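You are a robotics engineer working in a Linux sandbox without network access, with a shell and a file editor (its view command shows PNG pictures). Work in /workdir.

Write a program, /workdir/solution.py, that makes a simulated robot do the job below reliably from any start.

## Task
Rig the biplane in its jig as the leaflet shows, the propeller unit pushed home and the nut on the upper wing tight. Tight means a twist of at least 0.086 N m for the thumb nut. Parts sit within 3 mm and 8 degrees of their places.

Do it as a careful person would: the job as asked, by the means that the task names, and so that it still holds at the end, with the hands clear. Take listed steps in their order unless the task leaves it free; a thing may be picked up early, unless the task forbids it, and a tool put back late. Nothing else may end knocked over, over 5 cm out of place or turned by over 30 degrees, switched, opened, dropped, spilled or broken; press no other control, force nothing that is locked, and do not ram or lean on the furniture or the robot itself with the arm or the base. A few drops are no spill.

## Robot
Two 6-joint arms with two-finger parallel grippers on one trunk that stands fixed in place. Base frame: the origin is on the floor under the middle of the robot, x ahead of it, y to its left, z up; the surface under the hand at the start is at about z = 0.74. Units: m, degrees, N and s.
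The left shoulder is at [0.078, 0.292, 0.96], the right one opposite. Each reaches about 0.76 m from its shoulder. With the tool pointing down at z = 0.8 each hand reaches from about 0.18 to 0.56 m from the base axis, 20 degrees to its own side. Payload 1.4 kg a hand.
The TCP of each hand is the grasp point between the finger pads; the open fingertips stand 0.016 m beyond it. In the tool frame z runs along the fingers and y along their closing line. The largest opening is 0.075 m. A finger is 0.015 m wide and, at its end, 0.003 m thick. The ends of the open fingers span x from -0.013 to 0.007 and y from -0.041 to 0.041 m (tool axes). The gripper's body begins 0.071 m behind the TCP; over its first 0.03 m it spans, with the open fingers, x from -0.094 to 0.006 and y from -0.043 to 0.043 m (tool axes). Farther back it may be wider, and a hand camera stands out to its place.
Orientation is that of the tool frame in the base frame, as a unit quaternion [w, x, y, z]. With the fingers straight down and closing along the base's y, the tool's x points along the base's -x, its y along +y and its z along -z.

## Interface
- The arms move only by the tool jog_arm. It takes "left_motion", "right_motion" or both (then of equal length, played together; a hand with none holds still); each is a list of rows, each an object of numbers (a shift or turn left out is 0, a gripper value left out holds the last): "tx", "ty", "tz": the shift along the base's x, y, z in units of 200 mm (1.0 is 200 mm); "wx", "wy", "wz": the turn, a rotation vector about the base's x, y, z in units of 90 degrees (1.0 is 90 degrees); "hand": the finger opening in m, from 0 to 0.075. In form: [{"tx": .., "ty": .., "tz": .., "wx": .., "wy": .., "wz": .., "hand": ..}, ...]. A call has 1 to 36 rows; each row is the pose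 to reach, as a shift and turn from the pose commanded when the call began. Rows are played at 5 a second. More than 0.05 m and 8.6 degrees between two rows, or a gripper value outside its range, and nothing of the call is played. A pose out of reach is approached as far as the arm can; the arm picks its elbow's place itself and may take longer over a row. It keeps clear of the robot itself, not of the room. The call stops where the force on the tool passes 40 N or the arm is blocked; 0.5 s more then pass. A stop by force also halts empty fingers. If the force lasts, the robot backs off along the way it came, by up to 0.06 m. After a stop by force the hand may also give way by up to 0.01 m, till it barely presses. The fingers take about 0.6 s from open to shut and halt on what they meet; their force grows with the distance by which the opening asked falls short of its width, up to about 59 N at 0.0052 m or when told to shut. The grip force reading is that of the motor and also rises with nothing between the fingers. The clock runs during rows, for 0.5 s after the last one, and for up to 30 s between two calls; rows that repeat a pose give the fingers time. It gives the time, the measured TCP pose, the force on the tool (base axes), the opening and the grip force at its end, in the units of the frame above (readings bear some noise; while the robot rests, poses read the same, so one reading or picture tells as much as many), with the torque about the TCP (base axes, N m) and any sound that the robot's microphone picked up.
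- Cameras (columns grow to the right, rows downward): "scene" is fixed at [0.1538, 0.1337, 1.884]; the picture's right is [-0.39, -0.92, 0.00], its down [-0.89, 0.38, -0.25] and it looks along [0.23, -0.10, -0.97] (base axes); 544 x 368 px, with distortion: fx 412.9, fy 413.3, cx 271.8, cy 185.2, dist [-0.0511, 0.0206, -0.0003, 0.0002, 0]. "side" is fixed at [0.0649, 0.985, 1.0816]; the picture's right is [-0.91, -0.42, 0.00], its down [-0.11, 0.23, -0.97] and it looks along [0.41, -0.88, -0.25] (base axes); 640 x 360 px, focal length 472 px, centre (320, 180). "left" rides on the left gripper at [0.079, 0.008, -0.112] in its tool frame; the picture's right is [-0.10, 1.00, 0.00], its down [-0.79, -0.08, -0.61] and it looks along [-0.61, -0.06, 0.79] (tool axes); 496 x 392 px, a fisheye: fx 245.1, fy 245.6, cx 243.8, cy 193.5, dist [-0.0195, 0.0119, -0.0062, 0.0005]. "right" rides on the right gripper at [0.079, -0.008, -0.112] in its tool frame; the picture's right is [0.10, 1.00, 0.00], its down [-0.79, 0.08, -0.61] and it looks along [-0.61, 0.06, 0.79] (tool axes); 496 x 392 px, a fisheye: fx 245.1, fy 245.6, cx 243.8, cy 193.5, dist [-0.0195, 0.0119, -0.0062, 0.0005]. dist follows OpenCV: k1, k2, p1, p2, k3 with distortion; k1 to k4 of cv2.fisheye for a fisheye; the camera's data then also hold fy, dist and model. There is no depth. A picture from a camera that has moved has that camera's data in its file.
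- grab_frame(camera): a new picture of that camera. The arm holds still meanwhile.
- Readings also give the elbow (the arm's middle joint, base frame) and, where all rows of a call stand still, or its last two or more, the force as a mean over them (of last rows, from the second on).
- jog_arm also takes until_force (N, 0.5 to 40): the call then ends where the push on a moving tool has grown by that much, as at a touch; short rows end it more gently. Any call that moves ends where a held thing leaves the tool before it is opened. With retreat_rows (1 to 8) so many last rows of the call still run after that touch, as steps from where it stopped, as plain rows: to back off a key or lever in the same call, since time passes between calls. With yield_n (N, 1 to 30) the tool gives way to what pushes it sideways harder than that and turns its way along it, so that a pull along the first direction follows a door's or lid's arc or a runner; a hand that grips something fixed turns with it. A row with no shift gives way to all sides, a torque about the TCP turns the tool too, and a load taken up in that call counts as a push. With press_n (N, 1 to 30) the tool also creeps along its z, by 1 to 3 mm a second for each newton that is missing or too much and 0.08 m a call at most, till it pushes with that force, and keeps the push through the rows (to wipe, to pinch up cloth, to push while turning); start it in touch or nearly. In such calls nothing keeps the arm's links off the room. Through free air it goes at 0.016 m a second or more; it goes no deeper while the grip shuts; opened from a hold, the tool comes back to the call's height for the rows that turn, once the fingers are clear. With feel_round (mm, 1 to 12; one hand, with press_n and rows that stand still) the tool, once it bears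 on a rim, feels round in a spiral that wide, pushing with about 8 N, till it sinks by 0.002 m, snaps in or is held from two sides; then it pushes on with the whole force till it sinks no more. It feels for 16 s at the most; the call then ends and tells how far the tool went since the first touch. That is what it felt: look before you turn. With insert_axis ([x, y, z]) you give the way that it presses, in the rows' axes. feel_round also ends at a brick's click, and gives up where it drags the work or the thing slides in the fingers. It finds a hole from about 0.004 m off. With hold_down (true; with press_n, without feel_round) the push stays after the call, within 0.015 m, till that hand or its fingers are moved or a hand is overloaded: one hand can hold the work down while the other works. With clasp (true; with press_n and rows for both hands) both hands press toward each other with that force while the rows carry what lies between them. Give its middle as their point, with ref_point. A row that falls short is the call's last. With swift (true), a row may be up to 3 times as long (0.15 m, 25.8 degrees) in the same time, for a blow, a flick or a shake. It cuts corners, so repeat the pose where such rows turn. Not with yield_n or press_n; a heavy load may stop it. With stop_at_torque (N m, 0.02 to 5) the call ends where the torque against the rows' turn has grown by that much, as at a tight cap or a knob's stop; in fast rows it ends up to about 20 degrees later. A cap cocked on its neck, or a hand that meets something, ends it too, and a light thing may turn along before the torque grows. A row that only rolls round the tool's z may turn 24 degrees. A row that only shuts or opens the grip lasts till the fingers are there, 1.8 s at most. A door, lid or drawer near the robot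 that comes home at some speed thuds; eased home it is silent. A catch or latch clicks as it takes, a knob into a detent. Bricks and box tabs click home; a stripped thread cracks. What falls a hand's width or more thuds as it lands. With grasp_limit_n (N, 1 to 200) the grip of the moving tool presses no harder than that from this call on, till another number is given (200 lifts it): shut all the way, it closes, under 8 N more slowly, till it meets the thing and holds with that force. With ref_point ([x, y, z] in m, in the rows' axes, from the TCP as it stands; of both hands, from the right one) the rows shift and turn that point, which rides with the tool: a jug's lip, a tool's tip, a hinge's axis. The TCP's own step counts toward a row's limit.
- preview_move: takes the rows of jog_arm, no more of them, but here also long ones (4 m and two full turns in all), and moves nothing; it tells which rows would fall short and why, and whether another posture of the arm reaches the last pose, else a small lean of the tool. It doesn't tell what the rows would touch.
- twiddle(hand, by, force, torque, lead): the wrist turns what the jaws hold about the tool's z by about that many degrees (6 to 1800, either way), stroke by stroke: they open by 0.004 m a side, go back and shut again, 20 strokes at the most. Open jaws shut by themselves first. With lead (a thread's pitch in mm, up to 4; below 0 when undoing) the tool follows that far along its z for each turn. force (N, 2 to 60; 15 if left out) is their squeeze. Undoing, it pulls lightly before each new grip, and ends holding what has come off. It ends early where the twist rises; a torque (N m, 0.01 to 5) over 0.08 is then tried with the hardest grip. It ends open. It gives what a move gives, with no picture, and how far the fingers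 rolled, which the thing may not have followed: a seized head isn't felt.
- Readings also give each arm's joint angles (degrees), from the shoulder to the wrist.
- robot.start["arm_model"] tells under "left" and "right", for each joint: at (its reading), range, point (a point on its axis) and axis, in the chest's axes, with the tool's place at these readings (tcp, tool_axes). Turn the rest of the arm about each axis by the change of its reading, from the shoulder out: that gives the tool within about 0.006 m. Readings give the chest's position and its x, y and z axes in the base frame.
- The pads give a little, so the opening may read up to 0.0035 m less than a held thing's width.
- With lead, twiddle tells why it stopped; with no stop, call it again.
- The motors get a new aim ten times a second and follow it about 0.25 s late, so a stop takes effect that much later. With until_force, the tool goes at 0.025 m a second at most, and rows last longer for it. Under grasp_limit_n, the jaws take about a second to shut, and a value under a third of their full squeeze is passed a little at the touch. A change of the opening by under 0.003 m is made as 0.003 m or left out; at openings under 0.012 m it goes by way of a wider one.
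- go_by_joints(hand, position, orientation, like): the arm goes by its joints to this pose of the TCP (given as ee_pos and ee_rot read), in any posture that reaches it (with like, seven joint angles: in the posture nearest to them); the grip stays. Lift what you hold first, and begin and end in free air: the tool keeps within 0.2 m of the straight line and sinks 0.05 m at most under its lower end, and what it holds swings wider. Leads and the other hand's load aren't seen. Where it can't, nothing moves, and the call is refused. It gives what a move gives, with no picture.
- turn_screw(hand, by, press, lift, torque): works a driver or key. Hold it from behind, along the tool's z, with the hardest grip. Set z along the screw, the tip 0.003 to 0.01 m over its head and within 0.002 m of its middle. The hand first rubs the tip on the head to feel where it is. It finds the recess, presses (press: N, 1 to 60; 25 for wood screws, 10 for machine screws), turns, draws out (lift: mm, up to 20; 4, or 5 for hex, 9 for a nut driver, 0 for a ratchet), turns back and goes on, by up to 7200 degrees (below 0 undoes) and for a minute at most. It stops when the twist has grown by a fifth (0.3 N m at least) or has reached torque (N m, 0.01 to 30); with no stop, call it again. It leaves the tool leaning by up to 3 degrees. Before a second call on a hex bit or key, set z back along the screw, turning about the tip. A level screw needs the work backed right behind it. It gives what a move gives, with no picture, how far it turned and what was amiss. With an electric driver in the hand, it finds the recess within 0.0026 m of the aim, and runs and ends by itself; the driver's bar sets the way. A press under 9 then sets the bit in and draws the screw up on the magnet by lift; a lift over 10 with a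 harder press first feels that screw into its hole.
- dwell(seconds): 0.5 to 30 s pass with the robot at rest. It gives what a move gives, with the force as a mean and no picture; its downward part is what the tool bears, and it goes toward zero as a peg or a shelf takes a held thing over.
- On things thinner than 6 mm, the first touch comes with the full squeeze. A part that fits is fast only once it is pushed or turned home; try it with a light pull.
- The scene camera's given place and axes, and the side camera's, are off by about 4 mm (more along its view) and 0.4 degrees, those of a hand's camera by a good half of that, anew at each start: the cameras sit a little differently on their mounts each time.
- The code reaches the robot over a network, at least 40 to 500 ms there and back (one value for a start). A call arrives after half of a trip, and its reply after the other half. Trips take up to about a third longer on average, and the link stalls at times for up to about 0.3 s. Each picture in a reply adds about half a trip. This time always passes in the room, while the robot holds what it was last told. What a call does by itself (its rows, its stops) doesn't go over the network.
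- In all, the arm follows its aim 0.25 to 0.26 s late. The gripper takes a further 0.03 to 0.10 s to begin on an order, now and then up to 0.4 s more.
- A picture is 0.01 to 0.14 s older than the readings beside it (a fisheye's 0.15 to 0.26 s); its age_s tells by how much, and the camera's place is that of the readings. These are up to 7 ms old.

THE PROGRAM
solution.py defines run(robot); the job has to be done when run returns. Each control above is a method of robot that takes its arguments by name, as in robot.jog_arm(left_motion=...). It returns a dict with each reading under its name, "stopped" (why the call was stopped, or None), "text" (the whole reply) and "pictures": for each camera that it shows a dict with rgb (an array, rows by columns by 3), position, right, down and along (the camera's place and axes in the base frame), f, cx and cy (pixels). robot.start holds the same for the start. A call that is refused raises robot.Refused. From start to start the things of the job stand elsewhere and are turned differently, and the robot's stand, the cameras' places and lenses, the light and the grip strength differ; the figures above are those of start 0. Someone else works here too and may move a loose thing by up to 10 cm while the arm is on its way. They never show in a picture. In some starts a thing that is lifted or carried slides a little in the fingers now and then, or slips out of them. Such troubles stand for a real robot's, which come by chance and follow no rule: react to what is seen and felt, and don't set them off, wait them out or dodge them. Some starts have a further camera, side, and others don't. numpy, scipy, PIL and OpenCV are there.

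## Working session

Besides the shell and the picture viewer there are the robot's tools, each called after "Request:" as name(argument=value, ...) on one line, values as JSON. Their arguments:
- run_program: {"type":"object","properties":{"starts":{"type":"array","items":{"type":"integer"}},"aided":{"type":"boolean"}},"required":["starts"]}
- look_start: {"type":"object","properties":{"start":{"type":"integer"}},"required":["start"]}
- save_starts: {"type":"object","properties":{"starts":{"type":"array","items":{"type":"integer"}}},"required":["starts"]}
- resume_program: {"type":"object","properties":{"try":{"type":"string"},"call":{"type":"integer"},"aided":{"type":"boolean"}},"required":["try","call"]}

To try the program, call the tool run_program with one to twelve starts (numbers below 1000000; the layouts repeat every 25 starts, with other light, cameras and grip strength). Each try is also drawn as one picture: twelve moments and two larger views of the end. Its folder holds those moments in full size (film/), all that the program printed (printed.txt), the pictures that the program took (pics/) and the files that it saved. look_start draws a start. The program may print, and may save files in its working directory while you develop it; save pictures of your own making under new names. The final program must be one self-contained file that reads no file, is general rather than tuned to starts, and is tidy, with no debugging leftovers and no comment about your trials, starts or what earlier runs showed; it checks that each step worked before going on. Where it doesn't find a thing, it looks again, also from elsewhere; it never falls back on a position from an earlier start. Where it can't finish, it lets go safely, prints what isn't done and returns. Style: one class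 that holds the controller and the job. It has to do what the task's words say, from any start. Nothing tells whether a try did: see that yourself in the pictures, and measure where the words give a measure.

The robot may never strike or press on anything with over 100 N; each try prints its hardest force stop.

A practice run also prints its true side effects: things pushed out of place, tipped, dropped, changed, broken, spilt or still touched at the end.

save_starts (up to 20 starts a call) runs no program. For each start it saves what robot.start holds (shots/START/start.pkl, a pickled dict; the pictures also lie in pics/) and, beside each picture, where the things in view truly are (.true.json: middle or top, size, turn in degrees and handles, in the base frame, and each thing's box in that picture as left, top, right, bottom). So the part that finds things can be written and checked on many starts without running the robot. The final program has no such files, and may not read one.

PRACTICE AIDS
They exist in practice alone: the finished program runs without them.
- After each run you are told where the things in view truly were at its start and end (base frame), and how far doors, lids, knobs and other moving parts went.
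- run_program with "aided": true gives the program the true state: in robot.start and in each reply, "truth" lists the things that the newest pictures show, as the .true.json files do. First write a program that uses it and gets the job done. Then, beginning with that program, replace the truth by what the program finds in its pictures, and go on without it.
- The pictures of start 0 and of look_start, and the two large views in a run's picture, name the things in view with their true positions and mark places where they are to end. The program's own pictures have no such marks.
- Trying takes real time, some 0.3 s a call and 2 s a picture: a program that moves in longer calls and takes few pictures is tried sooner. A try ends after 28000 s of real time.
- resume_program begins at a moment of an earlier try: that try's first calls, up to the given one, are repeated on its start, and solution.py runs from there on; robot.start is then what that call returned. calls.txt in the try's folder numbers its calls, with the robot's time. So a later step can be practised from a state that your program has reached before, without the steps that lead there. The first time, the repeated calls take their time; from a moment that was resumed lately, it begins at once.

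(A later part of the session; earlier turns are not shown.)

```bash
cd /workdir/runs; grep -v "nudge\|swing lead" 049_start712/log.txt | cut -c1-220 | head -120
```

```text
[0] env {'OPENBLAS_NUM_THREADS': '1', 'OMP_NUM_THREADS': '1'} 1
[3] search fuselage scene True [  46.37   33.85   44.43 -126.73    0.31    0.14]
[3] search propeller scene True [ -44.53 -364.4    30.61    1.1    -0.     -0.07]
[3] search pylon scene True [ 184.58 -247.43   17.03 -110.92  -89.94  -98.99]
[3] search nut scene False
[4] look left q 0.63 jig 90/0.52 LW 66/0.54 tai 5/0.67 UW 33/0.68 fus 57/0.70
[7] look right q 0.64 jig 106/0.40 LW 4/0.58 tai 5/0.52 fin 5/0.65 LS 4/0.53 RS 7/0.51 UW 8/0.45 fus 48/0.69 pro 30/0.61
[9] look left q 0.67 jig 156/0.65 fus 155/0.61 LW 8/0.91 tai 19/0.49 LS 6/0.82 RS 8/0.86 UW 39/0.81 pro 18/0.57 pyl 4/0.43
[11] look left q 0.65 jig 90/0.63 LW 136/0.49 tai 32/0.57 UW 72/0.76 fus 59/0.73 pyl 3/0.37
[13] look left q 0.70 jig 137/0.63 tai 11/0.47 LS 16/0.66 RS 13/0.70 UW 13/0.68 fus 206/0.70 fin 6/0.83 pyl 12/0.34
[15] look left q 0.56 jig 111/0.67 LW 202/0.34 tai 44/0.49 UW 95/0.69 fus 108/0.68
[20] look right q 0.57 jig 166/0.54 LW 34/0.30 tai 8/0.67 UW 19/0.70 fus 95/0.50 pyl 21/0.42
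[23] look right q 0.76 jig 49/0.59 fin 9/0.79 LS 24/0.70 RS 15/0.67 fus 15/0.78 pro 37/0.67
[25] look right q 0.69 jig 157/0.59 fin 7/0.79 LS 16/0.73 RS 12/0.69 fus 204/0.71 pro 29/0.62 pyl 14/0.38
[27] look right q 0.78 fin 7/0.58 LS 25/0.76 RS 18/0.51 pro 46/0.69 pyl 21/0.42
[28] MARK stock clock 73.1 cpu 14 03:14:50
[31] look right q 0.54 jig 186/0.61 LW 72/0.34 tai 9/0.49 UW 47/0.75 fus 161/0.49
[31] search fuselage right True [  46.38   33.41   45.88 -126.64    0.94   -0.27]
[31] inspect fuselage True [  46.45   33.74   45.54 -126.72    1.17   -0.42] doubt 0.8
[31] plan fuselage right spot 2.7 lean 29 40 at [-19.28   0.    18.66] 6.2s
[34] look right q 0.54 jig 187/0.62 LW 79/0.32 UW 53/0.73 fus 154/0.52
[35] settle right True [-1.04  0.87  0.02 -0.03  0.1   0.3 ] in 1
[36] look right q 0.52 jig 179/0.62 LW 75/0.30 UW 53/0.66 fus 160/0.49
[42] settle right False [ 0.21  0.54 -1.56 -0.17  0.26 -0.06] in 6
[43] look right q 0.52 jig 186/0.61 LW 76/0.28 UW 54/0.68 fus 137/0.49
[46] look right q 0.55 jig 170/0.64 LW 78/0.31 tai 9/0.50 UW 55/0.69 fus 131/0.54
[46] drawn fuselage [ 0.  0. 25.] mouth [ 0.03  0.01 -0.02] level True
[46] take fuselage True width 25.3 force 28.0 off plan [ 0.22 -0.08 -1.76 -0.18  0.3   0.13]
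[50] look right q 0.82 jig 36/0.78 LS 13/0.80 RS 5/0.72 pro 3/0.64 fus 130/0.66 pyl 19/0.48
[51] settle right True [ 0.18 -0.13  0.49 -0.04 -0.07  0.04] in 1
[54] look right q 0.73 jig 76/0.54 LS 5/0.89 pro 12/0.61 fus 152/0.58 pyl 16/0.49
[54] put_down fuselage True [ -87.86 -164.88   30.62  108.92   10.83   -4.75]
[58] look right q 0.63 jig 194/0.48 LW 3/0.69 tai 14/0.63 fin 7/0.80 RS 4/0.76 UW 22/0.65 fus 207/0.60 pro 43/0.68 pyl 12/0.39
[58] search fuselage right True [ -88.44 -164.57   31.02  108.99   12.39   -4.12]
[58] inspect fuselage True [ -87.84 -164.59   29.91  108.95   12.45   -4.45] doubt 0.6
[58] plan fuselage right seat 0.3 lean 6 17 at [-24.84   0.    19.11] 4.8s
[61] look right q 0.66 jig 78/0.44 tai 8/0.57 fin 23/0.82 LS 34/0.76 RS 35/0.69 fus 100/0.57 pro 112/0.57 pyl 5/0.33
[61] search propeller right True [ -44.09 -364.48   30.71    0.13    0.01    0.18]
[61] inspect propeller True [ -44.04 -364.42   30.65    0.16    0.04    0.22] doubt 0.8
[61] plan propeller right seat 2.2 lean 25 25 at [-12.28   0.     5.16] 7.2s
[63] refit pylon 0.32 -> 0.46 [ 2.85 -2.49 -0.5  -0.02 -0.56 -0.36]
[63] look right q 0.72 jig 5/0.46 fin 18/0.81 LS 40/0.54 RS 40/0.62 fus 43/0.70 pro 51/0.67 pyl 26/0.46
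[63] search pylon right True [ 192.23 -253.03    0.12  -31.83    0.31    0.34]
[63] inspect pylon True [ 192.16 -252.44   -0.54  -30.84    1.9     0.52] doubt 1.1
[63] plan pylon right seat 3.3 lean 50 47 at [ 0.    0.12 16.92] 3.5s
[65] look scene q 0.79 jig 76/0.74 LW 39/0.70 tai 16/0.83 fin 4/0.84 LS 6/0.72 RS 6/0.77 UW 40/0.86 fus 35/0.63 pro 14/0.76
[65] search nut scene False
[67] look right q 0.63 jig 205/0.53 LW 76/0.37 tai 12/0.60 UW 41/0.68 fus 187/0.69 pyl 15/0.65
[67] search nut right False
[69] look right q 0.61 jig 207/0.59 tai 7/0.54 pyl 11/0.53
[69] search nut right False
[71] look right q 0.63 jig 204/0.50 fin 6/0.70 LS 16/0.67 RS 14/0.65 fus 140/0.63 pro 25/0.58 pyl 10/0.72
[71] search nut right False
[73] look right q 0.60 jig 193/0.50 LS 4/0.84 fus 67/0.56 pro 14/0.63 pyl 11/0.65
[73] search nut right False
[77] look left q 0.56 jig 188/0.62 LW 108/0.34 tai 19/0.61 UW 65/0.65
[77] search nut left False
[80] look left q 0.48 jig 110/0.59 LW 62/0.27 tai 21/0.41 UW 41/0.56
[80] search nut left False
[83] look right q 0.67 jig 125/0.51 LS 18/0.78 RS 16/0.62 fus 156/0.61 pro 81/0.69
[83] search nut right False
[85] look right q 0.70 jig 95/0.46 tai 3/0.58 fin 30/0.79 LS 32/0.76 RS 46/0.61 fus 14/0.75 pyl 12/0.77
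[85] search nut right False
[89] look left q 0.58 jig 27/0.80 LW 211/0.46 tai 32/0.51 UW 52/0.77
[89] search nut left False
[91] look left q 0.72 jig 111/0.67 LW 72/0.57 tai 46/0.57 UW 64/0.82 fus 3/0.85
[91] search nut left False
[91] TROUBLE the nut wasn't found
[91] MARK trouble clock 274.4 cpu 65 03:20:12
[93] look scene q 0.79 jig 76/0.73 LW 39/0.70 tai 16/0.83 fin 4/0.85 LS 7/0.72 RS 6/0.77 UW 40/0.86 fus 35/0.63 pro 14/0.76
[93] search nut scene False
[95] look right q 0.61 jig 189/0.60 LW 67/0.29 fus 127/0.67
[95] search nut right False
[97] look right q 0.63 jig 208/0.59 tai 37/0.54 LS 7/0.87 UW 51/0.60 pyl 9/0.55
[97] search nut right False
[99] look right q 0.69 jig 175/0.56 fus 119/0.69 pro 46/0.68 pyl 15/0.65
[99] search nut right False
[102] look right q 0.68 jig 187/0.60 fin 3/0.83 LS 14/0.79 RS 8/0.52 fus 134/0.70 pro 12/0.72 pyl 5/0.62
[102] search nut right False
[106] look left q 0.70 jig 190/0.66 LW 120/0.53 tai 6/0.86 LS 9/0.85 RS 8/0.81 UW 49/0.84 fus 92/0.71 pro 21/0.70
[106] search nut left False
[109] look left q 0.52 jig 146/0.61 LW 37/0.21 tai 25/0.35 UW 47/0.58
[109] search nut left False
[113] look right q 0.73 jig 27/0.64 fin 21/0.75 LS 39/0.68 RS 35/0.66 fus 88/0.60 pro 81/0.68
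[113] search nut right False
[116] look right q 0.69 jig 85/0.41 fin 29/0.80 LS 27/0.72 RS 36/0.66 fus 59/0.51 pro 82/0.71 pyl 20/0.73
[116] search nut right False
[120] look left q 0.57 jig 50/0.70 LW 135/0.43 tai 18/0.46 UW 79/0.65
[120] search nut left False
[123] look left q 0.62 jig 126/0.56 LW 91/0.53 tai 63/0.56 LS 5/0.86 RS 6/0.85 UW 119/0.74
[123] search nut left False
[123] TROUBLE the nut wasn't found
[123] MARK trouble clock 376.4 cpu 79 03:21:46
[125] look scene q 0.79 jig 75/0.73 LW 40/0.71 tai 16/0.83 fin 4/0.85 LS 7/0.74 RS 6/0.76 UW 40/0.86 fus 37/0.63 pro 15/0.78
[125] search nut scene False
[129] look right q 0.61 jig 225/0.56 LW 48/0.32 tai 11/0.56 UW 25/0.54 fus 160/0.76
[129] search nut right False
[132] look right q 0.52 jig 220/0.59 LW 43/0.20 tai 10/0.51 UW 32/0.59
[132] search nut right False
[135] look right q 0.58 jig 143/0.40 LS 6/0.63 fus 192/0.61 pro 22/0.61 pyl 7/0.58
[135] search nut right False
[137] look right q 0.65 jig 192/0.53 tai 9/0.59 LS 40/0.73 RS 24/0.58 pyl 10/0.87
[137] search nut right False
[141] look left q 0.68 jig 157/0.61 LW 173/0.60 tai 43/0.56 LS 7/0.84 RS 6/0.88 UW 72/0.80 fus 41/0.62
[141] search nut left False
[143] look left q 0.56 jig 145/0.66 LW 217/0.42 tai 46/0.45 UW 103/0.70
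[143] search nut left False
[146] look right q 0.72 jig 12/0.70 fin 17/0.80 RS 28/0.75 fus 124/0.60 pro 55/0.65 pyl 12/0.83
[146] search nut right False
[149] look right q 0.62 jig 34/0.41 LS 14/0.77 RS 15/0.63 fus 111/0.54 pro 134/0.52
[149] search nut right False
[152] look left q 0.64 jig 81/0.51 LW 160/0.53 tai 14/0.67 fin 3/0.71 LS 10/0.71 RS 8/0.64 UW 95/0.63 fus 71/0.62 pro 5/0.66 pyl 4/0.77
[152] search nut left False
[154] look left q 0.67 jig 55/0.52 tai 74/0.48 UW 99/0.81
[154] search nut left False
[154] TROUBLE the nut wasn't found
[154] MARK trouble clock 490.4 cpu 92 03:23:27
[156] look scene q 0.79 jig 76/0.74 LW 40/0.70 tai 16/0.83 fin 4/0.84 LS 7/0.74 RS 6/0.74 UW 40/0.86 fus 37/0.63 pro 14/0.79
[156] search nut scene False
[158] look right q 0.58 jig 239/0.53 LW 52/0.33 tai 3/0.32 UW 13/0.73 fus 127/0.78
```

```bash
cd /workdir/runs; grep -E "MARK|TROUBLE|STOP|DISPLACED" 049_start724/log.txt | cut -c1-200 | head -70; echo; grep -E "MARK (fitted|stock|tight|end)|TROUBLE|STOP|DISPLACED" 049_start700/log.txt | cut -c1-200
```

```text
[25] MARK stock clock 66.1 cpu 15 03:15:58
[103] MARK ready lower wing clock 281.8 cpu 75 03:21:58
[130] MARK entered lower wing clock 303.4 cpu 80 03:22:38
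[133] MARK inserted lower wing clock 306.0 cpu 81 03:22:44
[137] MARK fitted lower wing clock 310.2 cpu 82 03:22:48
[167] MARK ready fuselage clock 374.9 cpu 90 03:24:21
[194] MARK entered fuselage clock 396.7 cpu 96 03:25:04
[197] MARK inserted fuselage clock 399.5 cpu 97 03:25:09
[201] MARK fitted fuselage clock 403.8 cpu 97 03:25:14
[268] MARK ready tailplane clock 569.0 cpu 127 03:29:08
[302] MARK entered tailplane clock 603.1 cpu 133 03:30:07
[305] MARK inserted tailplane clock 605.5 cpu 134 03:30:12
[310] MARK fitted tailplane clock 611.4 cpu 134 03:30:18
[341] MARK ready fin clock 686.5 cpu 144 03:31:31
[364] MARK entered fin clock 702.9 cpu 147 03:32:00
[398] TROUBLE the fin didn't go in
[398] MARK trouble clock 740.5 cpu 154 03:33:09
[418] MARK ready fin clock 809.4 cpu 161 03:34:18
[590] MARK entered fin clock 967.3 cpu 191 03:38:42
[598] TROUBLE the fin didn't go in
[598] MARK trouble clock 978.5 cpu 194 03:39:02
[622] MARK ready fin clock 1053.5 cpu 200 03:40:03
[646] MARK entered fin clock 1068.5 cpu 204 03:40:30
[681] TROUBLE the fin didn't go in
[681] MARK trouble clock 1106.4 cpu 210 03:41:29
[737] MARK ready fin clock 1254.8 cpu 225 03:43:40
[876] MARK entered fin clock 1389.7 cpu 251 03:47:41
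[955] TROUBLE the fin didn't go in
[955] MARK trouble clock 1472.1 cpu 271 03:49:46
[978] MARK ready fin clock 1554.2 cpu 279 03:50:51
[994] MARK entered fin clock 1565.5 cpu 281 03:51:07
[1080] TROUBLE the fin didn't go in
[1080] MARK trouble clock 1647.1 cpu 297 03:53:04
[1104] MARK ready fin clock 1734.8 cpu 305 03:54:10
[1453] TROUBLE the fin didn't go in
[1453] MARK trouble clock 2058.8 cpu 360 04:03:25
[1511] MARK ready fin clock 2215.3 cpu 376 04:05:55
[1580] TROUBLE the fin didn't go in
[1580] MARK trouble clock 2283.9 cpu 392 04:07:42
[1593] MARK end clock 2327.5 cpu 393 04:08:12

[29] MARK stock clock 83.9 cpu 14 03:14:59
[128] MARK fitted lower wing clock 363.8 cpu 77 03:22:12
[175] MARK fitted fuselage clock 461.1 cpu 90 03:24:33
[277] MARK fitted tailplane clock 699.5 cpu 122 03:29:41
[383] MARK fitted fin clock 868.0 cpu 142 03:33:03
[499] MARK fitted propeller clock 1064.9 cpu 170 03:36:45
[667] TROUBLE the pylon couldn't be gripped
[825] TROUBLE the pylon couldn't be gripped
[1003] TROUBLE the pylon couldn't be gripped
[1199] TROUBLE the pylon couldn't be gripped
[1334] MARK fitted pylon clock 3339.4 cpu 443 04:03:04
[1409] MARK fitted left strut clock 3485.1 cpu 461 04:05:39
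[1483] MARK fitted right strut clock 3631.2 cpu 477 04:08:08
[1546] MARK fitted upper wing clock 3735.4 cpu 489 04:09:46
[1596] MARK fitted nut clock 3832.1 cpu 503 04:11:22
[1763] MARK tight clock 4316.3 cpu 512 04:19:02
[1791] MARK end clock 4410.3 cpu 519 04:20:00
```

```bash
cd /workdir; cat src/g_hold.py
```

```text
    # ---- fine moves

    def slide(self, hand, goal, pace=0.3):
        """Takes the tool to a pose in a straight line."""
        start = self.where(hand + " tool")
        way = difference(goal, start)
        shares = np.linspace(0, 1, int(norm(way[:3]) / 0.01) + 2)[1:]
        tools = shifted(np.tile(start, (len(shares), 1, 1)), shares[:, None] * way)
        return self.glide(hand, [self.nearest(hand, tool) for tool in tools], pace)

    def nearest(self, hand, tool):
        """The posture within the joints' ranges that brings the tool nearest to a pose, rather turned than shifted."""
        q, start = self.reach(hand, tool), np.clip(self.arms[hand].q, JOINT_LOW, JOINT_HIGH)
        if joint_room(q) > 0:
            return q
        return least_squares(lambda q: difference(tool, self.frames(hand, q)[6]) / six(1, 0.6), start, bounds=(JOINT_LOW, JOINT_HIGH), max_nfev=30).x

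    def nudge(self, hand, step):
        """Moves joints a little, each by a short pulse beyond its friction, and learns how strong that has to be."""
        arm, ways = self.arms[hand], np.sign(step)
        before, side = arm.q, ((ways > 0).astype(int), np.arange(6))
        self.send(hand, [before + ways * arm.pulses[side] + step / PULSE_GAIN, before + step + arm.bias])
        moved = (arm.q - before) * ways
        change = 0.4 * (np.abs(step) - moved) / PULSE_GAIN + 0.15 * DEG * (moved < 0.04 * DEG)
        arm.pulses[side] = np.clip(arm.pulses[side] + np.abs(ways) * change, 0.5 * PULSE, 1.7 * PULSE)
        self.learn_creep(hand, (arm.q - before) * (step == 0))

    def correct(self, hand, goal, weights, tolerance, joints=range(6)):
        """Nudges the joints that promise most, unless the tool is at a pose already.  The weights rate a motion about the origin."""
        arm, frames = self.arms[hand], self.frames(hand)
        miss = weights @ lever(-frames[6, :3, 3]) @ difference(goal, frames[6])
        if norm(miss) < tolerance:
            return True
        slopes, choices = weights @ screws(frames), []
        sizes = (slopes**2).sum(0)
        for used in np.array(list(itertools.product(*((0, 1) if j in joints else (0,) for j in range(6))))[1:]):
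            part = slopes * used
            step = np.linalg.solve(part.T @ part + np.diag(0.03 * sizes + 1e-7), part.T @ miss)
            choices.append((norm(miss - slopes @ step)**2 + sizes @ (used * SCATTER**2 + 0.03 * step**2), step))
        step = min(choices, key=lambda choice: choice[0])[1]
        if np.abs(step).max() > 0.9 * DEG or step[1]:
            self.glide(hand, [arm.q + step], 0.3)
        else:
            self.nudge(hand, step)
        return False

    def settle(self, hand, goal, tolerance):
        """Takes the tool to a pose in a straight line and corrects what is left."""
        self.slide(hand, goal)
        weights = np.diag([1, 1, 1, 0.03, 0.03, 0.03]) @ lever(goal[:3, 3])
        return any(self.correct(hand, goal, weights, tolerance) for _ in range(5))

    # ---- choosing grips

    def grips(self, name, u):
        """Ways to hold a part, made from numbers between -1 and 1: the tool's poses in the part's frame, and what speaks against them."""
        sites = PARTS[name].sites
        centre, spread, yaw, count, width, slant, cost, roll = (np.array(column, float)[pick(u[:, 0], len(sites))] for column in zip(*sites))
        centre, depth, tilt = (centre + u[:, 1:4] * spread) * MM, 4.5 + 8.5 * u[:, 4], u[:, 5] * slant
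        aligned = turned(Z, (yaw + 360 * pick(u[:, 6], count) / count) * DEG) @ turned(X, roll * DEG) @ turned(Y, np.pi * (1 + u[:, 7]))
        turn, axis = turned(Y, tilt * DEG) @ aligned, aligned[:, :3, 1]
        tool = pose(centre) @ turn @ pose(np.c_[2 - 0.15 * depth + 3 * u[:, 8], 0 * depth, -depth] * MM)
        tip = depth + np.abs((turn[:, :3, 2] * axis).sum(1)) * width / 2
        cost = cost + 0.5 * (u[:, 1:4]**2 * (spread > 0)).sum(1) + (tilt / 9)**2 + (np.maximum(tip - 7, 0) / 4)**2 + 0.5 * u[:, 8]**2
        return Bag(tool=tool, centre=centre, axis=axis, width=width * MM, cost=np.where(tip < 13.5, cost, np.inf))

    def graspable(self, name, grips):
        """Which grips touch their part with the pads alone, with the jaws shut on it or open, and don't reach far over a sheet."""
        drawn = apply(grips.tool @ pose(-0.027 * Z), self.pieces[0].shape.skin * (X + Z))
        good = (grips.width > 5 * MM) | ~touches(self.shapes[name], drawn, 0).any(1)
        for piece in self.pieces:
            margin = 0.3 * piece.shape.spacing
            for extra in (margin + 0.8 * MM, 0.009)[:1 + abs(piece.jaw)] if piece.link == 6 else ():
                places = grips.tool[good] @ pose(np.multiply.outer(piece.jaw * (grips.width[good] / 2 + extra), Y))
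                good[good] = ~touches(self.shapes[name], apply(places, piece.shape.skin), margin).any(1)
        return good

    def may_do(self, tools, widths, hands, terrain):
        """A quick test of poses of the tool: which are in reach of their hands and keep the gripper's corners off the terrain."""
        good = tools[:, 2, 2] < 0.3
        for piece in (piece for piece in self.pieces if piece.link == 6):
            corners = piece.shape.corners + np.multiply.outer(piece.jaw * (widths[good, None] / 2 + 0.008), Y)
            points = corners @ tools[good, :3, :3].swapaxes(1, 2) + tools[good, None, :3, 3]
            good[good] = (points[..., 2] > height_at(terrain, points) - 0.5 * MM).all(1)
        for h, hand in enumerate(HANDS):
            k = good & (hands == h)
            good[k] = joint_room(self.reach(hand, tools[k])) > 0
        return good

    def rate(self, hand, tools, widths, end):
        """What speaks against having the tool at these poses at one end of a carry; 100 or more where it can't be done."""
        q, backed, risen = (self.reach(hand, t) for t in (tools, tools @ pose(-0.03 * Z), pose(end.rise) @ tools))
        room = np.minimum(leeway(q), leeway(risen))
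        cost = end.care * (np.clip(9 - room / DEG, 0, 9) / 3)**2 + 1.5 * (1 + tools[:, 2, 2]) + 3
        free = np.minimum(room, joint_room(backed)) > 0
        free[free] = self.fits(hand, q[free], end.terrain, -6 * MM, widths[free], False)
        cost += 10 * ~free
        for extra in (0, 0.016):
            widths = np.minimum(widths + extra, OPEN)
            free[free] = self.fits(hand, q[free], end.terrain, 1 * MM, widths[free], False, 0.5 * MM)
        for before in (backed, risen)[:1 + (end.rise[2] < 0.01)]:
            free[free] = self.fits(hand, before[free], end.terrain, 3 * MM, widths[free], False)
        cost += 100 * ~free
        for margin, floor in ((3 * MM, 1.7 * MM), (6 * MM, 3 * MM)):
            free[free] = self.fits(hand, q[free], end.terrain, margin, widths[free], False, floor)
            cost -= 1.5 * free
        return cost

    def carries(self, name, hints=(), **ends):
        """Searches hands and grips that suit the start of a carry, its end or both, at any of their poses.  Gives all found, the best first.

        Hints are the numbers of carries that are known to suit the end."""
        shape, (axis, count, flips) = self.shapes[name], PARTS[name].symmetry
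        pairs, idle = max([len(side.places) for side in ends.values()] + [1]), np.array([load in (None, name) for load in self.held()])
        u, found = self.rng.uniform(-1, 1, (25000, 19)), None
        if len(hints):
            u[:1500] = np.where(np.isin(np.arange(19), (10, 11, 12, 13, 14, 15)), u[:1500], self.rng.choice(hints, 1500))
        for spread in (0.3, 0.2, 0.15, 0.1, 0.06, 0):
            c = self.grips(name, u)
            c.u, c.hand, c.pair, c.twin = u, pick(u[:, 9], 2), pick(u[:, 10], pairs), turned(axis, 2 * np.pi * pick(u[:, 11], count) / count)
            if flips:
                flipped = turned(X, np.pi * pick(u[:, 12], 2) * (abs(self.where(name)[2, 2]) < 0.9))
                c.twin = pose(shape.middle) @ c.twin @ flipped @ pose(-shape.middle)
            c.start, c.end = np.tile(self.where(name), (len(u), 1, 1)), self.target(name) @ c.twin
            c = subset(c, np.isfinite(c.cost) & idle[c.hand])
            for key, side in ends.items():
                places = side.places[c.pair % len(side.places)] @ (c.twin if key == "end" else np.eye(4))
                tilt = c.u[:, 16:19] if key == "end" else c.u[:, 13:16]
                askew = shifted(places @ pose(c.centre), np.c_[0 * tilt, tilt**3 * side.slack * DEG]) @ pose(-c.centre)
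                if key == "end":
                    askew[:, 2, 3] += apply(places, shape.corners)[..., 2].min(1) - apply(askew, shape.corners)[..., 2].min(1)
                vars(c)[key], c.cost = askew, c.cost + 3 * (tilt**6).sum(1) * (side.slack > 0)
                c = subset(c, self.may_do(askew @ c.tool, c.width, c.hand, side.terrain))
            c = subset(c, slice(3000 if found is None and len(ends) < 2 else 1000))
            c = subset(c, self.graspable(name, c))
            for (h, hand), (key, side) in itertools.product(enumerate(HANDS), ends.items()):
                k = c.hand == h
                c.cost[k] += self.rate(hand, vars(c)[key][k] @ c.tool[k], c.width[k], side)
            found = c if found is None else joined(c, found)
            found = subset(found, np.argsort(found.cost))
            if (found.cost < 2).sum() > 15 * np.sqrt(pairs):
                break
            u = self.rng.uniform(-1, 1, (6000 if (found.cost < 100).any() else 50000, 19))
            if len(found.cost):
                elite = found.u[np.argsort(found.cost + self.rng.uniform(0, 20 * spread, len(found.cost)))[:80]]
                mutants = np.clip(self.rng.choice(elite, 5000) + spread * self.rng.normal(size=(5000, 19)) * self.rng.random((5000, 1)) * 1.5, -1, 1)
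                u[:5000] = np.where(self.rng.random(mutants.shape) < 0.05 + 0.5 * (np.arange(19) == 10), u[:5000], mutants)
        return subset(found, found.cost < 100)

    def varied(self, grips, count):
        """Some of the better grips of each hand, unlike each other."""
        cells = np.c_[grips.hand, grips.tool[:, :3, 2] / 0.2, grips.tool[:, :3, 0], grips.tool[:, :3, 3] / 0.008]
        grips = subset(grips, np.unique(np.rint(cells), axis=0, return_index=True)[1])
        order = np.argsort(grips.cost + self.rng.uniform(0, 3, len(grips.cost)))
        return subset(grips, np.concatenate([order[grips.hand[order] == h][:count] for h in (0, 1)]))

    def passes(self, givers, takers):
        """What speaks against passing a part from each of some grips to each of some others, mostly how near the grippers come."""
        def skins(grips):
            return np.concatenate([apply(grips.tool @ pose(np.multiply.outer(piece.jaw * (grips.width / 2 + extra), Y)), piece.shape.skin[::2])
                                   for piece in self.pieces if piece.link == 6 for extra in (0, 0.008)[:1 + abs(piece.jaw)]], 1)

        facing = -givers.tool[:, :3, 2] @ takers.tool[:, :3, 2].T
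        gaps, others = 0.02 * ((givers.hand[:, None] != takers.hand) & (-0.3 < facing) & (facing < 0.72)), skins(takers)
        for row, points in zip(gaps, skins(givers)):
            tree = cKDTree(points)
            for some in (slice(None, None, 12), slice(None)):
                k = row > 0.008
                row[k] = np.minimum(tree.query(others[k, some], distance_upper_bound=0.02)[0], 0.02).min(1)
        return np.where(gaps > 0.008, PASS + ((0.02 - gaps) / 0.006)**2 + 5 * np.maximum(facing - 0.4, 0), np.inf)

    def meeting(self, carry):
        """A posture in which one hand can offer its part to the other for some grip, if there is one."""
        n, terrain, taker = 12000, self.terrain(), HANDS[carry.hand]
        giver, turns = OTHER[taker], Rotation.from_quat(self.rng.normal(size=(n, 4))).as_rotvec()
        places = self.where("jig") @ pose(self.rng.uniform((-0.11, -0.24, 0.1), (0.06, 0.24, 0.26), (n, 3)), turns)
        q = [self.reach(hand, tools @ pose(-back * Z))
             for hand, tools in ((giver, self.tool_for(giver, places)), (taker, places @ carry.tool)) for back in (0, 0.03)]
        room = np.min([leeway(postures) for postures in q], 0)
        costs = (np.maximum(20 - room / DEG, 0) / 4)**2 + 10 * places[:, 2, 3] + 20 * height_at(terrain, places[:, :3, 3], 0.03)
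        k = np.flatnonzero(room > 6 * DEG)
        k = k[np.argsort(costs[k])][:80]
        k = k[self.fits(giver, q[0][k], terrain, 0.02) & self.fits(giver, q[1][k], terrain, 0.02) & self.fits(taker, q[3][k], terrain, 0.02)]
        return next((q[0][i] for i in k[:8] if self.apart(taker, q[3][[i]], 0.012, q[0][i], min(carry.width + 0.016, OPEN))[0]), None)

    def relay(self, name, start, end):
        """Plans to pass a part from hand to hand, once or twice, till the grip suits its seat.  Gives the next step, if any."""
        lasts, middles = self.varied(self.carries(name, end=end), 50), self.varied(self.carries(name), 200)
        middles.cost += (self.passes(middles, lasts) + lasts.cost).min(1, initial=np.inf)
        onward, giver = joined(lasts, middles), self.holder(name)
        if not giver:
            firsts = self.varied(self.carries(name, start=start), 60)
            totals = firsts.cost + (self.passes(firsts, onward) + onward.cost).min(1, initial=np.inf)
            return [Bag(**vars(subset(firsts, i)), total=totals[i], goal="hand") for i in np.argsort(totals)[:1] if totals[i] < 100]
        held = Bag(hand=np.array([HANDS.index(giver)]), width=np.array([self.arms[giver].width]), tool=self.tool_for(giver, pose())[None])
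        totals = self.passes(held, onward)[0] + onward.cost
        for i in np.argsort(totals)[:min((totals < 100).sum(), 60)]:
            carry = Bag(**vars(subset(onward, i)), total=totals[i], goal="seat" if i < len(lasts.cost) else "hand")
            carry.meeting = self.meeting(carry)
            if carry.meeting is not None:
                return [carry]
        return []

    def stopovers(self, name, terrain):
        """Places where a part can wait for another grip, no more than a quarter turn from how it lies now."""
        top, *others = PARTS[name].ups
        rightness = self.where(name)[2, :3] @ top
        sides = [up for up in others if abs(np.dot(up, top)) < 0.5 and rightness < 0.5]
        ups = sides if sides and rightness < -0.5 else [top] + sides
        return np.concatenate([self.spots(name, terrain, up)[:60 // len(ups)] for up in ups])

    def spots(self, name, terrain, up):
        """Free places on the bench or the rack where a part can lie with some side up."""
        n, shape, standing = 4000, self.shapes[name], upright(up)
        points = apply(standing, shape.skin)
        feet = points[points[:, 2] < points[:, 2].min() + 1.5 * MM]
        spots = self.rng.uniform((-0.14, -0.45, 0), (0.2, 0.3, 0), (n, 3)) - points[:, 2].min() * Z
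        places = self.where("jig") @ pose(spots, self.rng.uniform(-np.pi, np.pi, (n, 1)) * Z)
        soles, level = apply(places, feet), self.where("bench")[2, 3]
        around = np.stack([height_at(terrain, soles + 0.007 * step) for step in (X, -X, Y, -Y)], -1) - level
< truncated lines 222-420 >
...ls, FINGERTIP)
        tools[:, :3, 3] = spots - np.where(under[:, None], tips.mean(1), tips[np.arange(n), tips[..., 2].argmin(1)]) + 1.3 * MM * Z
        backs = apply(tools[under], FINGER_BACKS)
        covered = touches(self.shapes[seat.on], backs * (X + Y) + 1 * MM * Z, 0)
        tools[under, 2, 3] -= np.where(covered, backs[..., 2], -1).max(1) + 1.6 * MM
        away = np.where(under[:, None], -unit(tools[:, :3, 2] * (X + Y)), Z)
        return Bag(tool=tools, spot=spots, ratio=np.abs(ratios), away=away, room=np.where(under, 0.019, 0.003))

    def guard(self, hand, name):
        """Keeps the plane from tipping when a part is pushed in, with the hand's camera on the seat.  Gives the shift that ends this."""
        stops, on, other, terrain = self.stops(name), SEATS[name].on, OTHER[hand], self.terrain()

        def tools(k, lifts):
            return self.where(on) @ pose(lifts[k, None] * stops.away[k]) @ stops.tool[k]

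        q, near, far = (self.reach(hand, tools(slice(None), lifts)) for lifts in (0 * stops.room, stops.room, stops.room + 0.012))
        k = np.flatnonzero(np.minimum(joint_room(q), joint_room(far)) > 5 * DEG)
        k = k[self.fits(hand, near[k], terrain, 5 * MM, 0, floor=2 * MM)]
        candidates = k[self.fits(hand, q[k], self.terrain(*PLANE), 5 * MM, 0)]
        for gap in (0.018, 0.012, 0.007):
            k = candidates
            for postures, other_q in ((q, None), (far, None), (q, self.reach(other, self.aim(other, 0)))):
                k = k[self.apart(hand, postures[k], gap, other_q, 0)]
            if len(k) > 8:
                break
        twists = screws(self.frames(hand, q[k]))
        levers = twists[:, 2] + np.cross(twists[:, 3:].swapaxes(1, 2), apply(self.where(on), stops.spot[k])[:, None])[..., 2]
        gives = stops.ratio[k] * (1.3 * MM + 2.5 * stops.ratio[k] * (levers**2 / STIFFNESS).sum(1))
        firm = np.argsort(gives * self.rng.uniform(1, 2.5, len(k)))[:40]
        costs = self.doubts_from(hand, q[k[firm]], self.mouth(name), [name], on) + 0.15 * gives[firm]
        log("guard", len(k), gap, np.sort(costs)[:3] / MM, gives[firm][np.argsort(costs)][:3] / MM)
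        best = next((i for i in k[firm][np.argsort(costs)][:4] if self.travel(hand, far[i], 0)), None)
        if best is None:
            return None
        for lifts, tolerance in ((stops.room + 0.005, 2.5 * MM), (0 * stops.room, 1.2 * MM)):
            self.look(hand)
            self.settle(hand, tools(best, lifts), tolerance)
        log("guarding at", stops.spot[best] / MM, "way", stops.tool[best, :3, 2], mmdeg(difference(self.where(hand + " tool"), tools(best, lifts))))
        return self.where(on)[:3, :3] @ stops.away[best] * (stops.room[best] + 0.012)

    def press(self, name, spot, force):
        """Pushes a part home at a spot of it, with the tips or the back of shut fingers.  Gives whether they could get there."""
        n, terrain, way = 9000, self.terrain(), SEATS[name].way
        faces, leans = self.rng.integers(len(FINGER_FACES), size=n), np.c_[self.rng.uniform(-1, 1, (n, 2)), np.zeros(n)]
        touches, limits = np.array([upright(normal) @ pose(np.multiply(place, -MM)) for place, normal, _ in FINGER_FACES]), np.array([face[2] for face in FINGER_FACES])
        tools = (pose(spot) @ inverse(upright(way)) @ pose(turn=leans * limits[faces, None] * DEG)
                 @ turned(Z, self.rng.uniform(-np.pi, np.pi, n)) @ touches[faces])
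        for hand in (hand for hand in self.nearer(self.middle(name)) if not self.arms[hand].load):
            q, near, far = (self.reach(hand, self.where(name) @ pose(-back * way) @ tools) for back in (0, 0.007, 0.018))
            k = np.flatnonzero(np.minimum(joint_room(q), joint_room(far)) > 6 * DEG)
            k = k[self.fits(hand, near[k], terrain, 2 * MM, 0) & self.fits(hand, far[k], terrain, 7 * MM, 0)]
            k = k[np.argsort(norm(leans[k]) + 1.5 * (faces[k] > 0))][:4]
            best = next((i for i in k if self.clear(hand) and self.travel(hand, far[i], 0)), None)
            if best is None:
                continue
            log("press", hand, faces[best], leans[best], q[best] / DEG)
            for back in (0.012, 0.003):
                self.look(hand)
                self.settle(hand, self.where(name) @ pose(-back * way) @ tools[best], 0.4 * MM + 0.15 * back)
            self.slide(hand, self.seat_of(name) @ pose(1 * MM * way) @ tools[best])
            point, heading = apply(self.where(name), spot), self.seat_of(name)[:3, :3] @ unit(way - 0.1 * Z)
            self.push(hand, point, min(force, 0.03 / (self.levers(hand, point, heading)**2 / STIFFNESS).sum()) * heading)
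            self.relax(hand)
            self.slide(hand, self.seat_of(name) @ pose(-0.018 * way) @ tools[best])
            self.put(name, self.seat_of(name), six(1.5, 2))
            return True
        return False

    def lift(self, hand, shift=0.025 * Z):
        self.slide(hand, pose(shift) @ self.where(hand + " tool"))

    def way_out(self, name):
        """The shifts that get a part clear: bit by bit out of its seat if it is in there, else upward.
        A fuselage that has ridden up goes back over its seat first, or its wheels would lift the wing."""
        seat, axes = SEATS[name], self.seat_of(name)[:3, :3]
        aside, outward = self.gaps(name).mean(0) + self.height(name) * seat.way, -axes @ seat.way
        if norm(aside) > (16 if name == "fuselage" else 6) * MM or abs(self.height(name)) > seat.depth + 1 * MM:
            return [0.025 * Z]
        back = [1.5 * MM * Z - axes @ aside] * int(name == "fuselage" and norm(aside) > 2 * MM)
        return back + [0.005 * outward] * int(np.ceil((seat.depth - self.height(name)) / 0.005)) + [0.01 * outward]

    def draw_out(self, hand):
        """Takes the part in a hand clear.  If it sticks and the plane comes along, puts it back and lets go.  Gives whether it is clear."""
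        name, start = self.arms[hand].load, self.where(hand + " tool")
        mouth, shifts = self.mouth(name), self.way_out(name)
        for shift, total in zip(shifts, np.cumsum(shifts, 0)):
            self.slide(hand, pose(total) @ start)
            if len(shifts) > 1 and PLANE[0] in self.fitted:
                self.loosen(PLANE[0], six(0.5, 0.7))
            self.look(hand)
            log("drawn", name, total / MM, "mouth", (self.mouth(name) - mouth) / MM, "level", self.is_level(1.5 * MM))
            if not self.is_level(1.5 * MM) and (self.mouth(name) - mouth) @ unit(shift) > 2.5 * MM:
                self.slide(hand, start)
                self.let_go(hand, six(1, 1.5))
                return False
        return True

    # ---- fitting

    def aim(self, hand, lift):
        """The pose of the tool that has the part which it holds so far before its seat, as that was while at rest."""
        arm = self.arms[hand]
        return self.tool_for(hand, self.where("jig") @ arm.grip.seat @ pose(-lift * SEATS[arm.load].way) @ arm.grip.end)

    def note_seat(self, hand):
        self.arms[hand].grip.seat = inverse(self.where("jig")) @ self.seat_of(self.arms[hand].load)

    def mouth(self, name):
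        seat = SEATS[name]
        return apply(self.seat_of(name), seat.keys.mean(0) - seat.depth * seat.way)

    def gaps(self, name):
        """How far each of a part's key points is from its place, in the seat's axes."""
        return apply(inverse(self.seat_of(name)) @ self.where(name), SEATS[name].keys) - SEATS[name].keys

    def height(self, name):
        return -self.gaps(name).mean(0) @ SEATS[name].way

    def is_within(self, name, height, aside=2 * MM):
        """Whether a part is in line with its seat and at most so far short of it."""
        gaps, way = self.gaps(name), SEATS[name].way
        return norm(np.cross(gaps, way)).max() < aside and -2 * MM < self.height(name) < height

    def is_home(self, name, slack=1 * MM):
        """Whether a part is as far in its seat as it goes when let go, give or take a slack."""
        seat, tilt = SEATS[name], norm(self.seat_of(name)[:3, 2] - self.where(name)[:3, 2])
        if name == "nut":
            lowest = -1.5 * MM - THREAD * self.turned / THREAD_TURN
            return norm(self.gaps(name)[0, :2]) < 1 * MM + slack and lowest - slack < self.height(name) < seat.rest + slack and tilt < 12 * DEG
        if name == "propeller":
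            return self.is_within(name, seat.gate, 2 * MM + slack) and tilt < 12 * DEG
        return self.is_within(name, seat.rest + slack) and (-self.gaps(name) @ seat.way).max() < seat.rest + 1.4 * slack and tilt < 6.5 * DEG

    def is_level(self, slack=1 * MM):
        """Whether the plane rests in its jig."""
        return all(self.is_home(name, slack) for name in itertools.takewhile(self.fitted.__contains__, PLANE))

    def look_twice(self, hand):
        return [self.look(hand), self.look(OTHER[hand])]

    def entry(self, hand):
        """How the tool moves about the origin when the part in it goes one unit toward its seat by the fewest joints."""
        name, twists = self.arms[hand].load, screws(self.frames(hand))
        way, moves = self.seat_of(name)[:3, :3] @ SEATS[name].way, lever(self.mouth(name)) @ twists
        if SEATS[name].way[2]:
            return twists[:, 1] / (way @ moves[:3, 1])
        return twists[:, [0, 3]] @ np.linalg.solve(moves[:2, [0, 3]], way[:2])

    def line_up(self, hand, depth):
        """Nudges a part, under both cameras, to where its entry leads into a mouth that lies so far before its seat."""
        name = self.arms[hand].load
        seat = SEATS[name]
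        for attempt in range(24):
            shots = self.look_twice(hand)
            upset = not self.is_level() or any(LOCKS.get(other) == name and not self.is_home(other, 1.5 * MM) for other in self.fitted)
            if upset or self.belie(shots, name) or self.belie(shots, seat.on) or self.doubt(name, seat.on) > 3 * MM:
                self.show(name, "ABORT level %d upset %d belied %d %d" % (self.is_level(), upset, self.belie(shots, name), self.belie(shots, seat.on)))
                return False
            self.note_seat(hand)
            way, keys = self.seat_of(name)[:3, :3] @ seat.way, apply(self.where(name), seat.keys)
            moves, entry, tool = np.array([lever(key)[:3] for key in keys]), self.entry(hand), self.where(hand + " tool")
            aside = np.vstack((np.eye(3) - np.outer(way, way)) @ moves) / np.sqrt(len(keys))
            weights = np.vstack([aside, 0.012 * np.eye(6)[3:]]) @ (np.eye(6) - np.outer(entry, way @ moves.mean(0)))
            goal, hover = self.aim(hand, depth), self.height(name) - depth
            self.show(name, "miss %.2f" % (norm(weights @ lever(-tool[:3, 3]) @ difference(goal, tool)) / MM))
            askew = norm(difference(goal, tool)[3:]) > (2.2 + attempt / 2.5) * DEG
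            if seat.way[2] and 7.5 * MM < hover < 17 * MM and not askew:
                before = self.arms[hand].q
                self.swing(hand, self.mouth(name), hover - 6.5 * MM, 0)
                self.relax(hand)
                self.learn_creep(hand, (self.arms[hand].q - before) * np.eye(6)[2])
            elif askew or not 1 * MM < hover < 7.5 * MM:
                self.slide(hand, shifted(goal, lever(goal[:3, 3]) @ entry * -MM * (10 if seat.way[2] and hover > 5 * MM else 4.5)))
            elif self.correct(hand, goal, weights, seat.play * (1 + attempt / 12), (0, 2, 3, 4, 5)):
                return True
        return False

    def watch(self, hand, name):
        """Brings a hand's camera to where it sees a part meet its seat."""
        return any(self.view(hand, self.mouth(name), [name], reference=SEATS[name].on, distances=(far, far + 0.1)) for far in (0.12, 0.22, 0.32))

    def edge_on(self, hand, height):
        """Nudges the part in a hand along its entry till it is only so far short of its seat."""
        name = self.arms[hand].load
        weights = np.diag([1, 1, 0, 0, 0, 0]) @ lever(self.mouth(name))
        for _ in range(int((self.height(name) - height) / (1.5 * MM)) + 2):
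            if self.height(name) > height:
                self.correct(hand, self.aim(hand, max(self.height(name) - 2 * MM, height - 0.5 * MM)), weights, 0, (0, 3))
                self.show(name, "edging")

    def work_in(self, hand, force):
        """Shakes the part in a hand while pushing it toward its seat."""
        name = self.arms[hand].load
        self.push(hand, apply(self.where(name), SEATS[name].keys.mean(0)), force * self.seat_of(name)[:3, :3] @ SEATS[name].way, 1)
        self.relax(hand)
        self.look_twice(hand)
        self.show(name, "shaken")

    def move_in(self, hand, goal):
        self.slide(hand, goal)
        self.look_twice(hand)
        self.show(self.arms[hand].load, "lowered")

    def ease(self, hand, slack):
        """Lets the plane come back if the part in a hand has tipped it by more than a slack.  Gives whether it is level."""
        if not self.is_level(slack):
            self.move_in(hand, self.aim(hand, max(self.height(self.arms[hand].load), 0)))
        return self.is_level(slack)

    def enter(self, hand, depth):
        """Takes the part in a hand through a mouth that lies so far before its seat.  Gives whether it went in."""
        name, inside = self.arms[hand].load, depth - 2 * MM
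        if not self.line_up(hand, depth):
            return False
        if SEATS[name].way[2]:
            self.swing(hand, self.mouth(name), self.height(name) - inside + 0.5 * MM, 1)
        else:
            self.edge_on(hand, inside - 1.5 * MM)
        self.relax(hand)
        self.look_twice(hand)
        self.show(name, "swung")
        if SEATS[name].way[2] and not self.is_within(name, inside):
            self.work_in(hand, 1.5)
        return self.is_within(name, inside)

    def insert(self, hand):
        """Takes the part in a hand into its seat.  Gives whether it is in far enough to be let go."""
        name = self.arms[hand].load
        seat = SEATS[name]
        for attempt in range(6):
            if attempt:
                self.slide(hand, self.aim(hand, seat.depth + 0.007))
            if self.enter(hand, seat.depth):
                break
        else:
            return False
        self.checkpoint("entered " + name)
        for force in (0, 2, 0, 3, 0, 3, 0) if seat.way[2] else (0, 0):
            if self.is_within(name, seat.rest) or self.height(name) > seat.depth - 1 * MM or not self.ease(hand, 3.5 * MM):
                break
            if force and seat.ledge and (-self.gaps(name) @ seat.way).max() > seat.ledge - 2.5 * MM:
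                self.move_in(hand, self.aim(hand, seat.ledge + 2 * MM))
                self.enter(hand, seat.ledge)
            elif force:
                self.work_in(hand, force)
            elif self.is_level():
                self.move_in(hand, self.aim(hand, seat.short - 0.7 * MM))
        self.ease(hand, 1 * MM)
        return self.is_within(name, seat.gate, 3 * MM)
```

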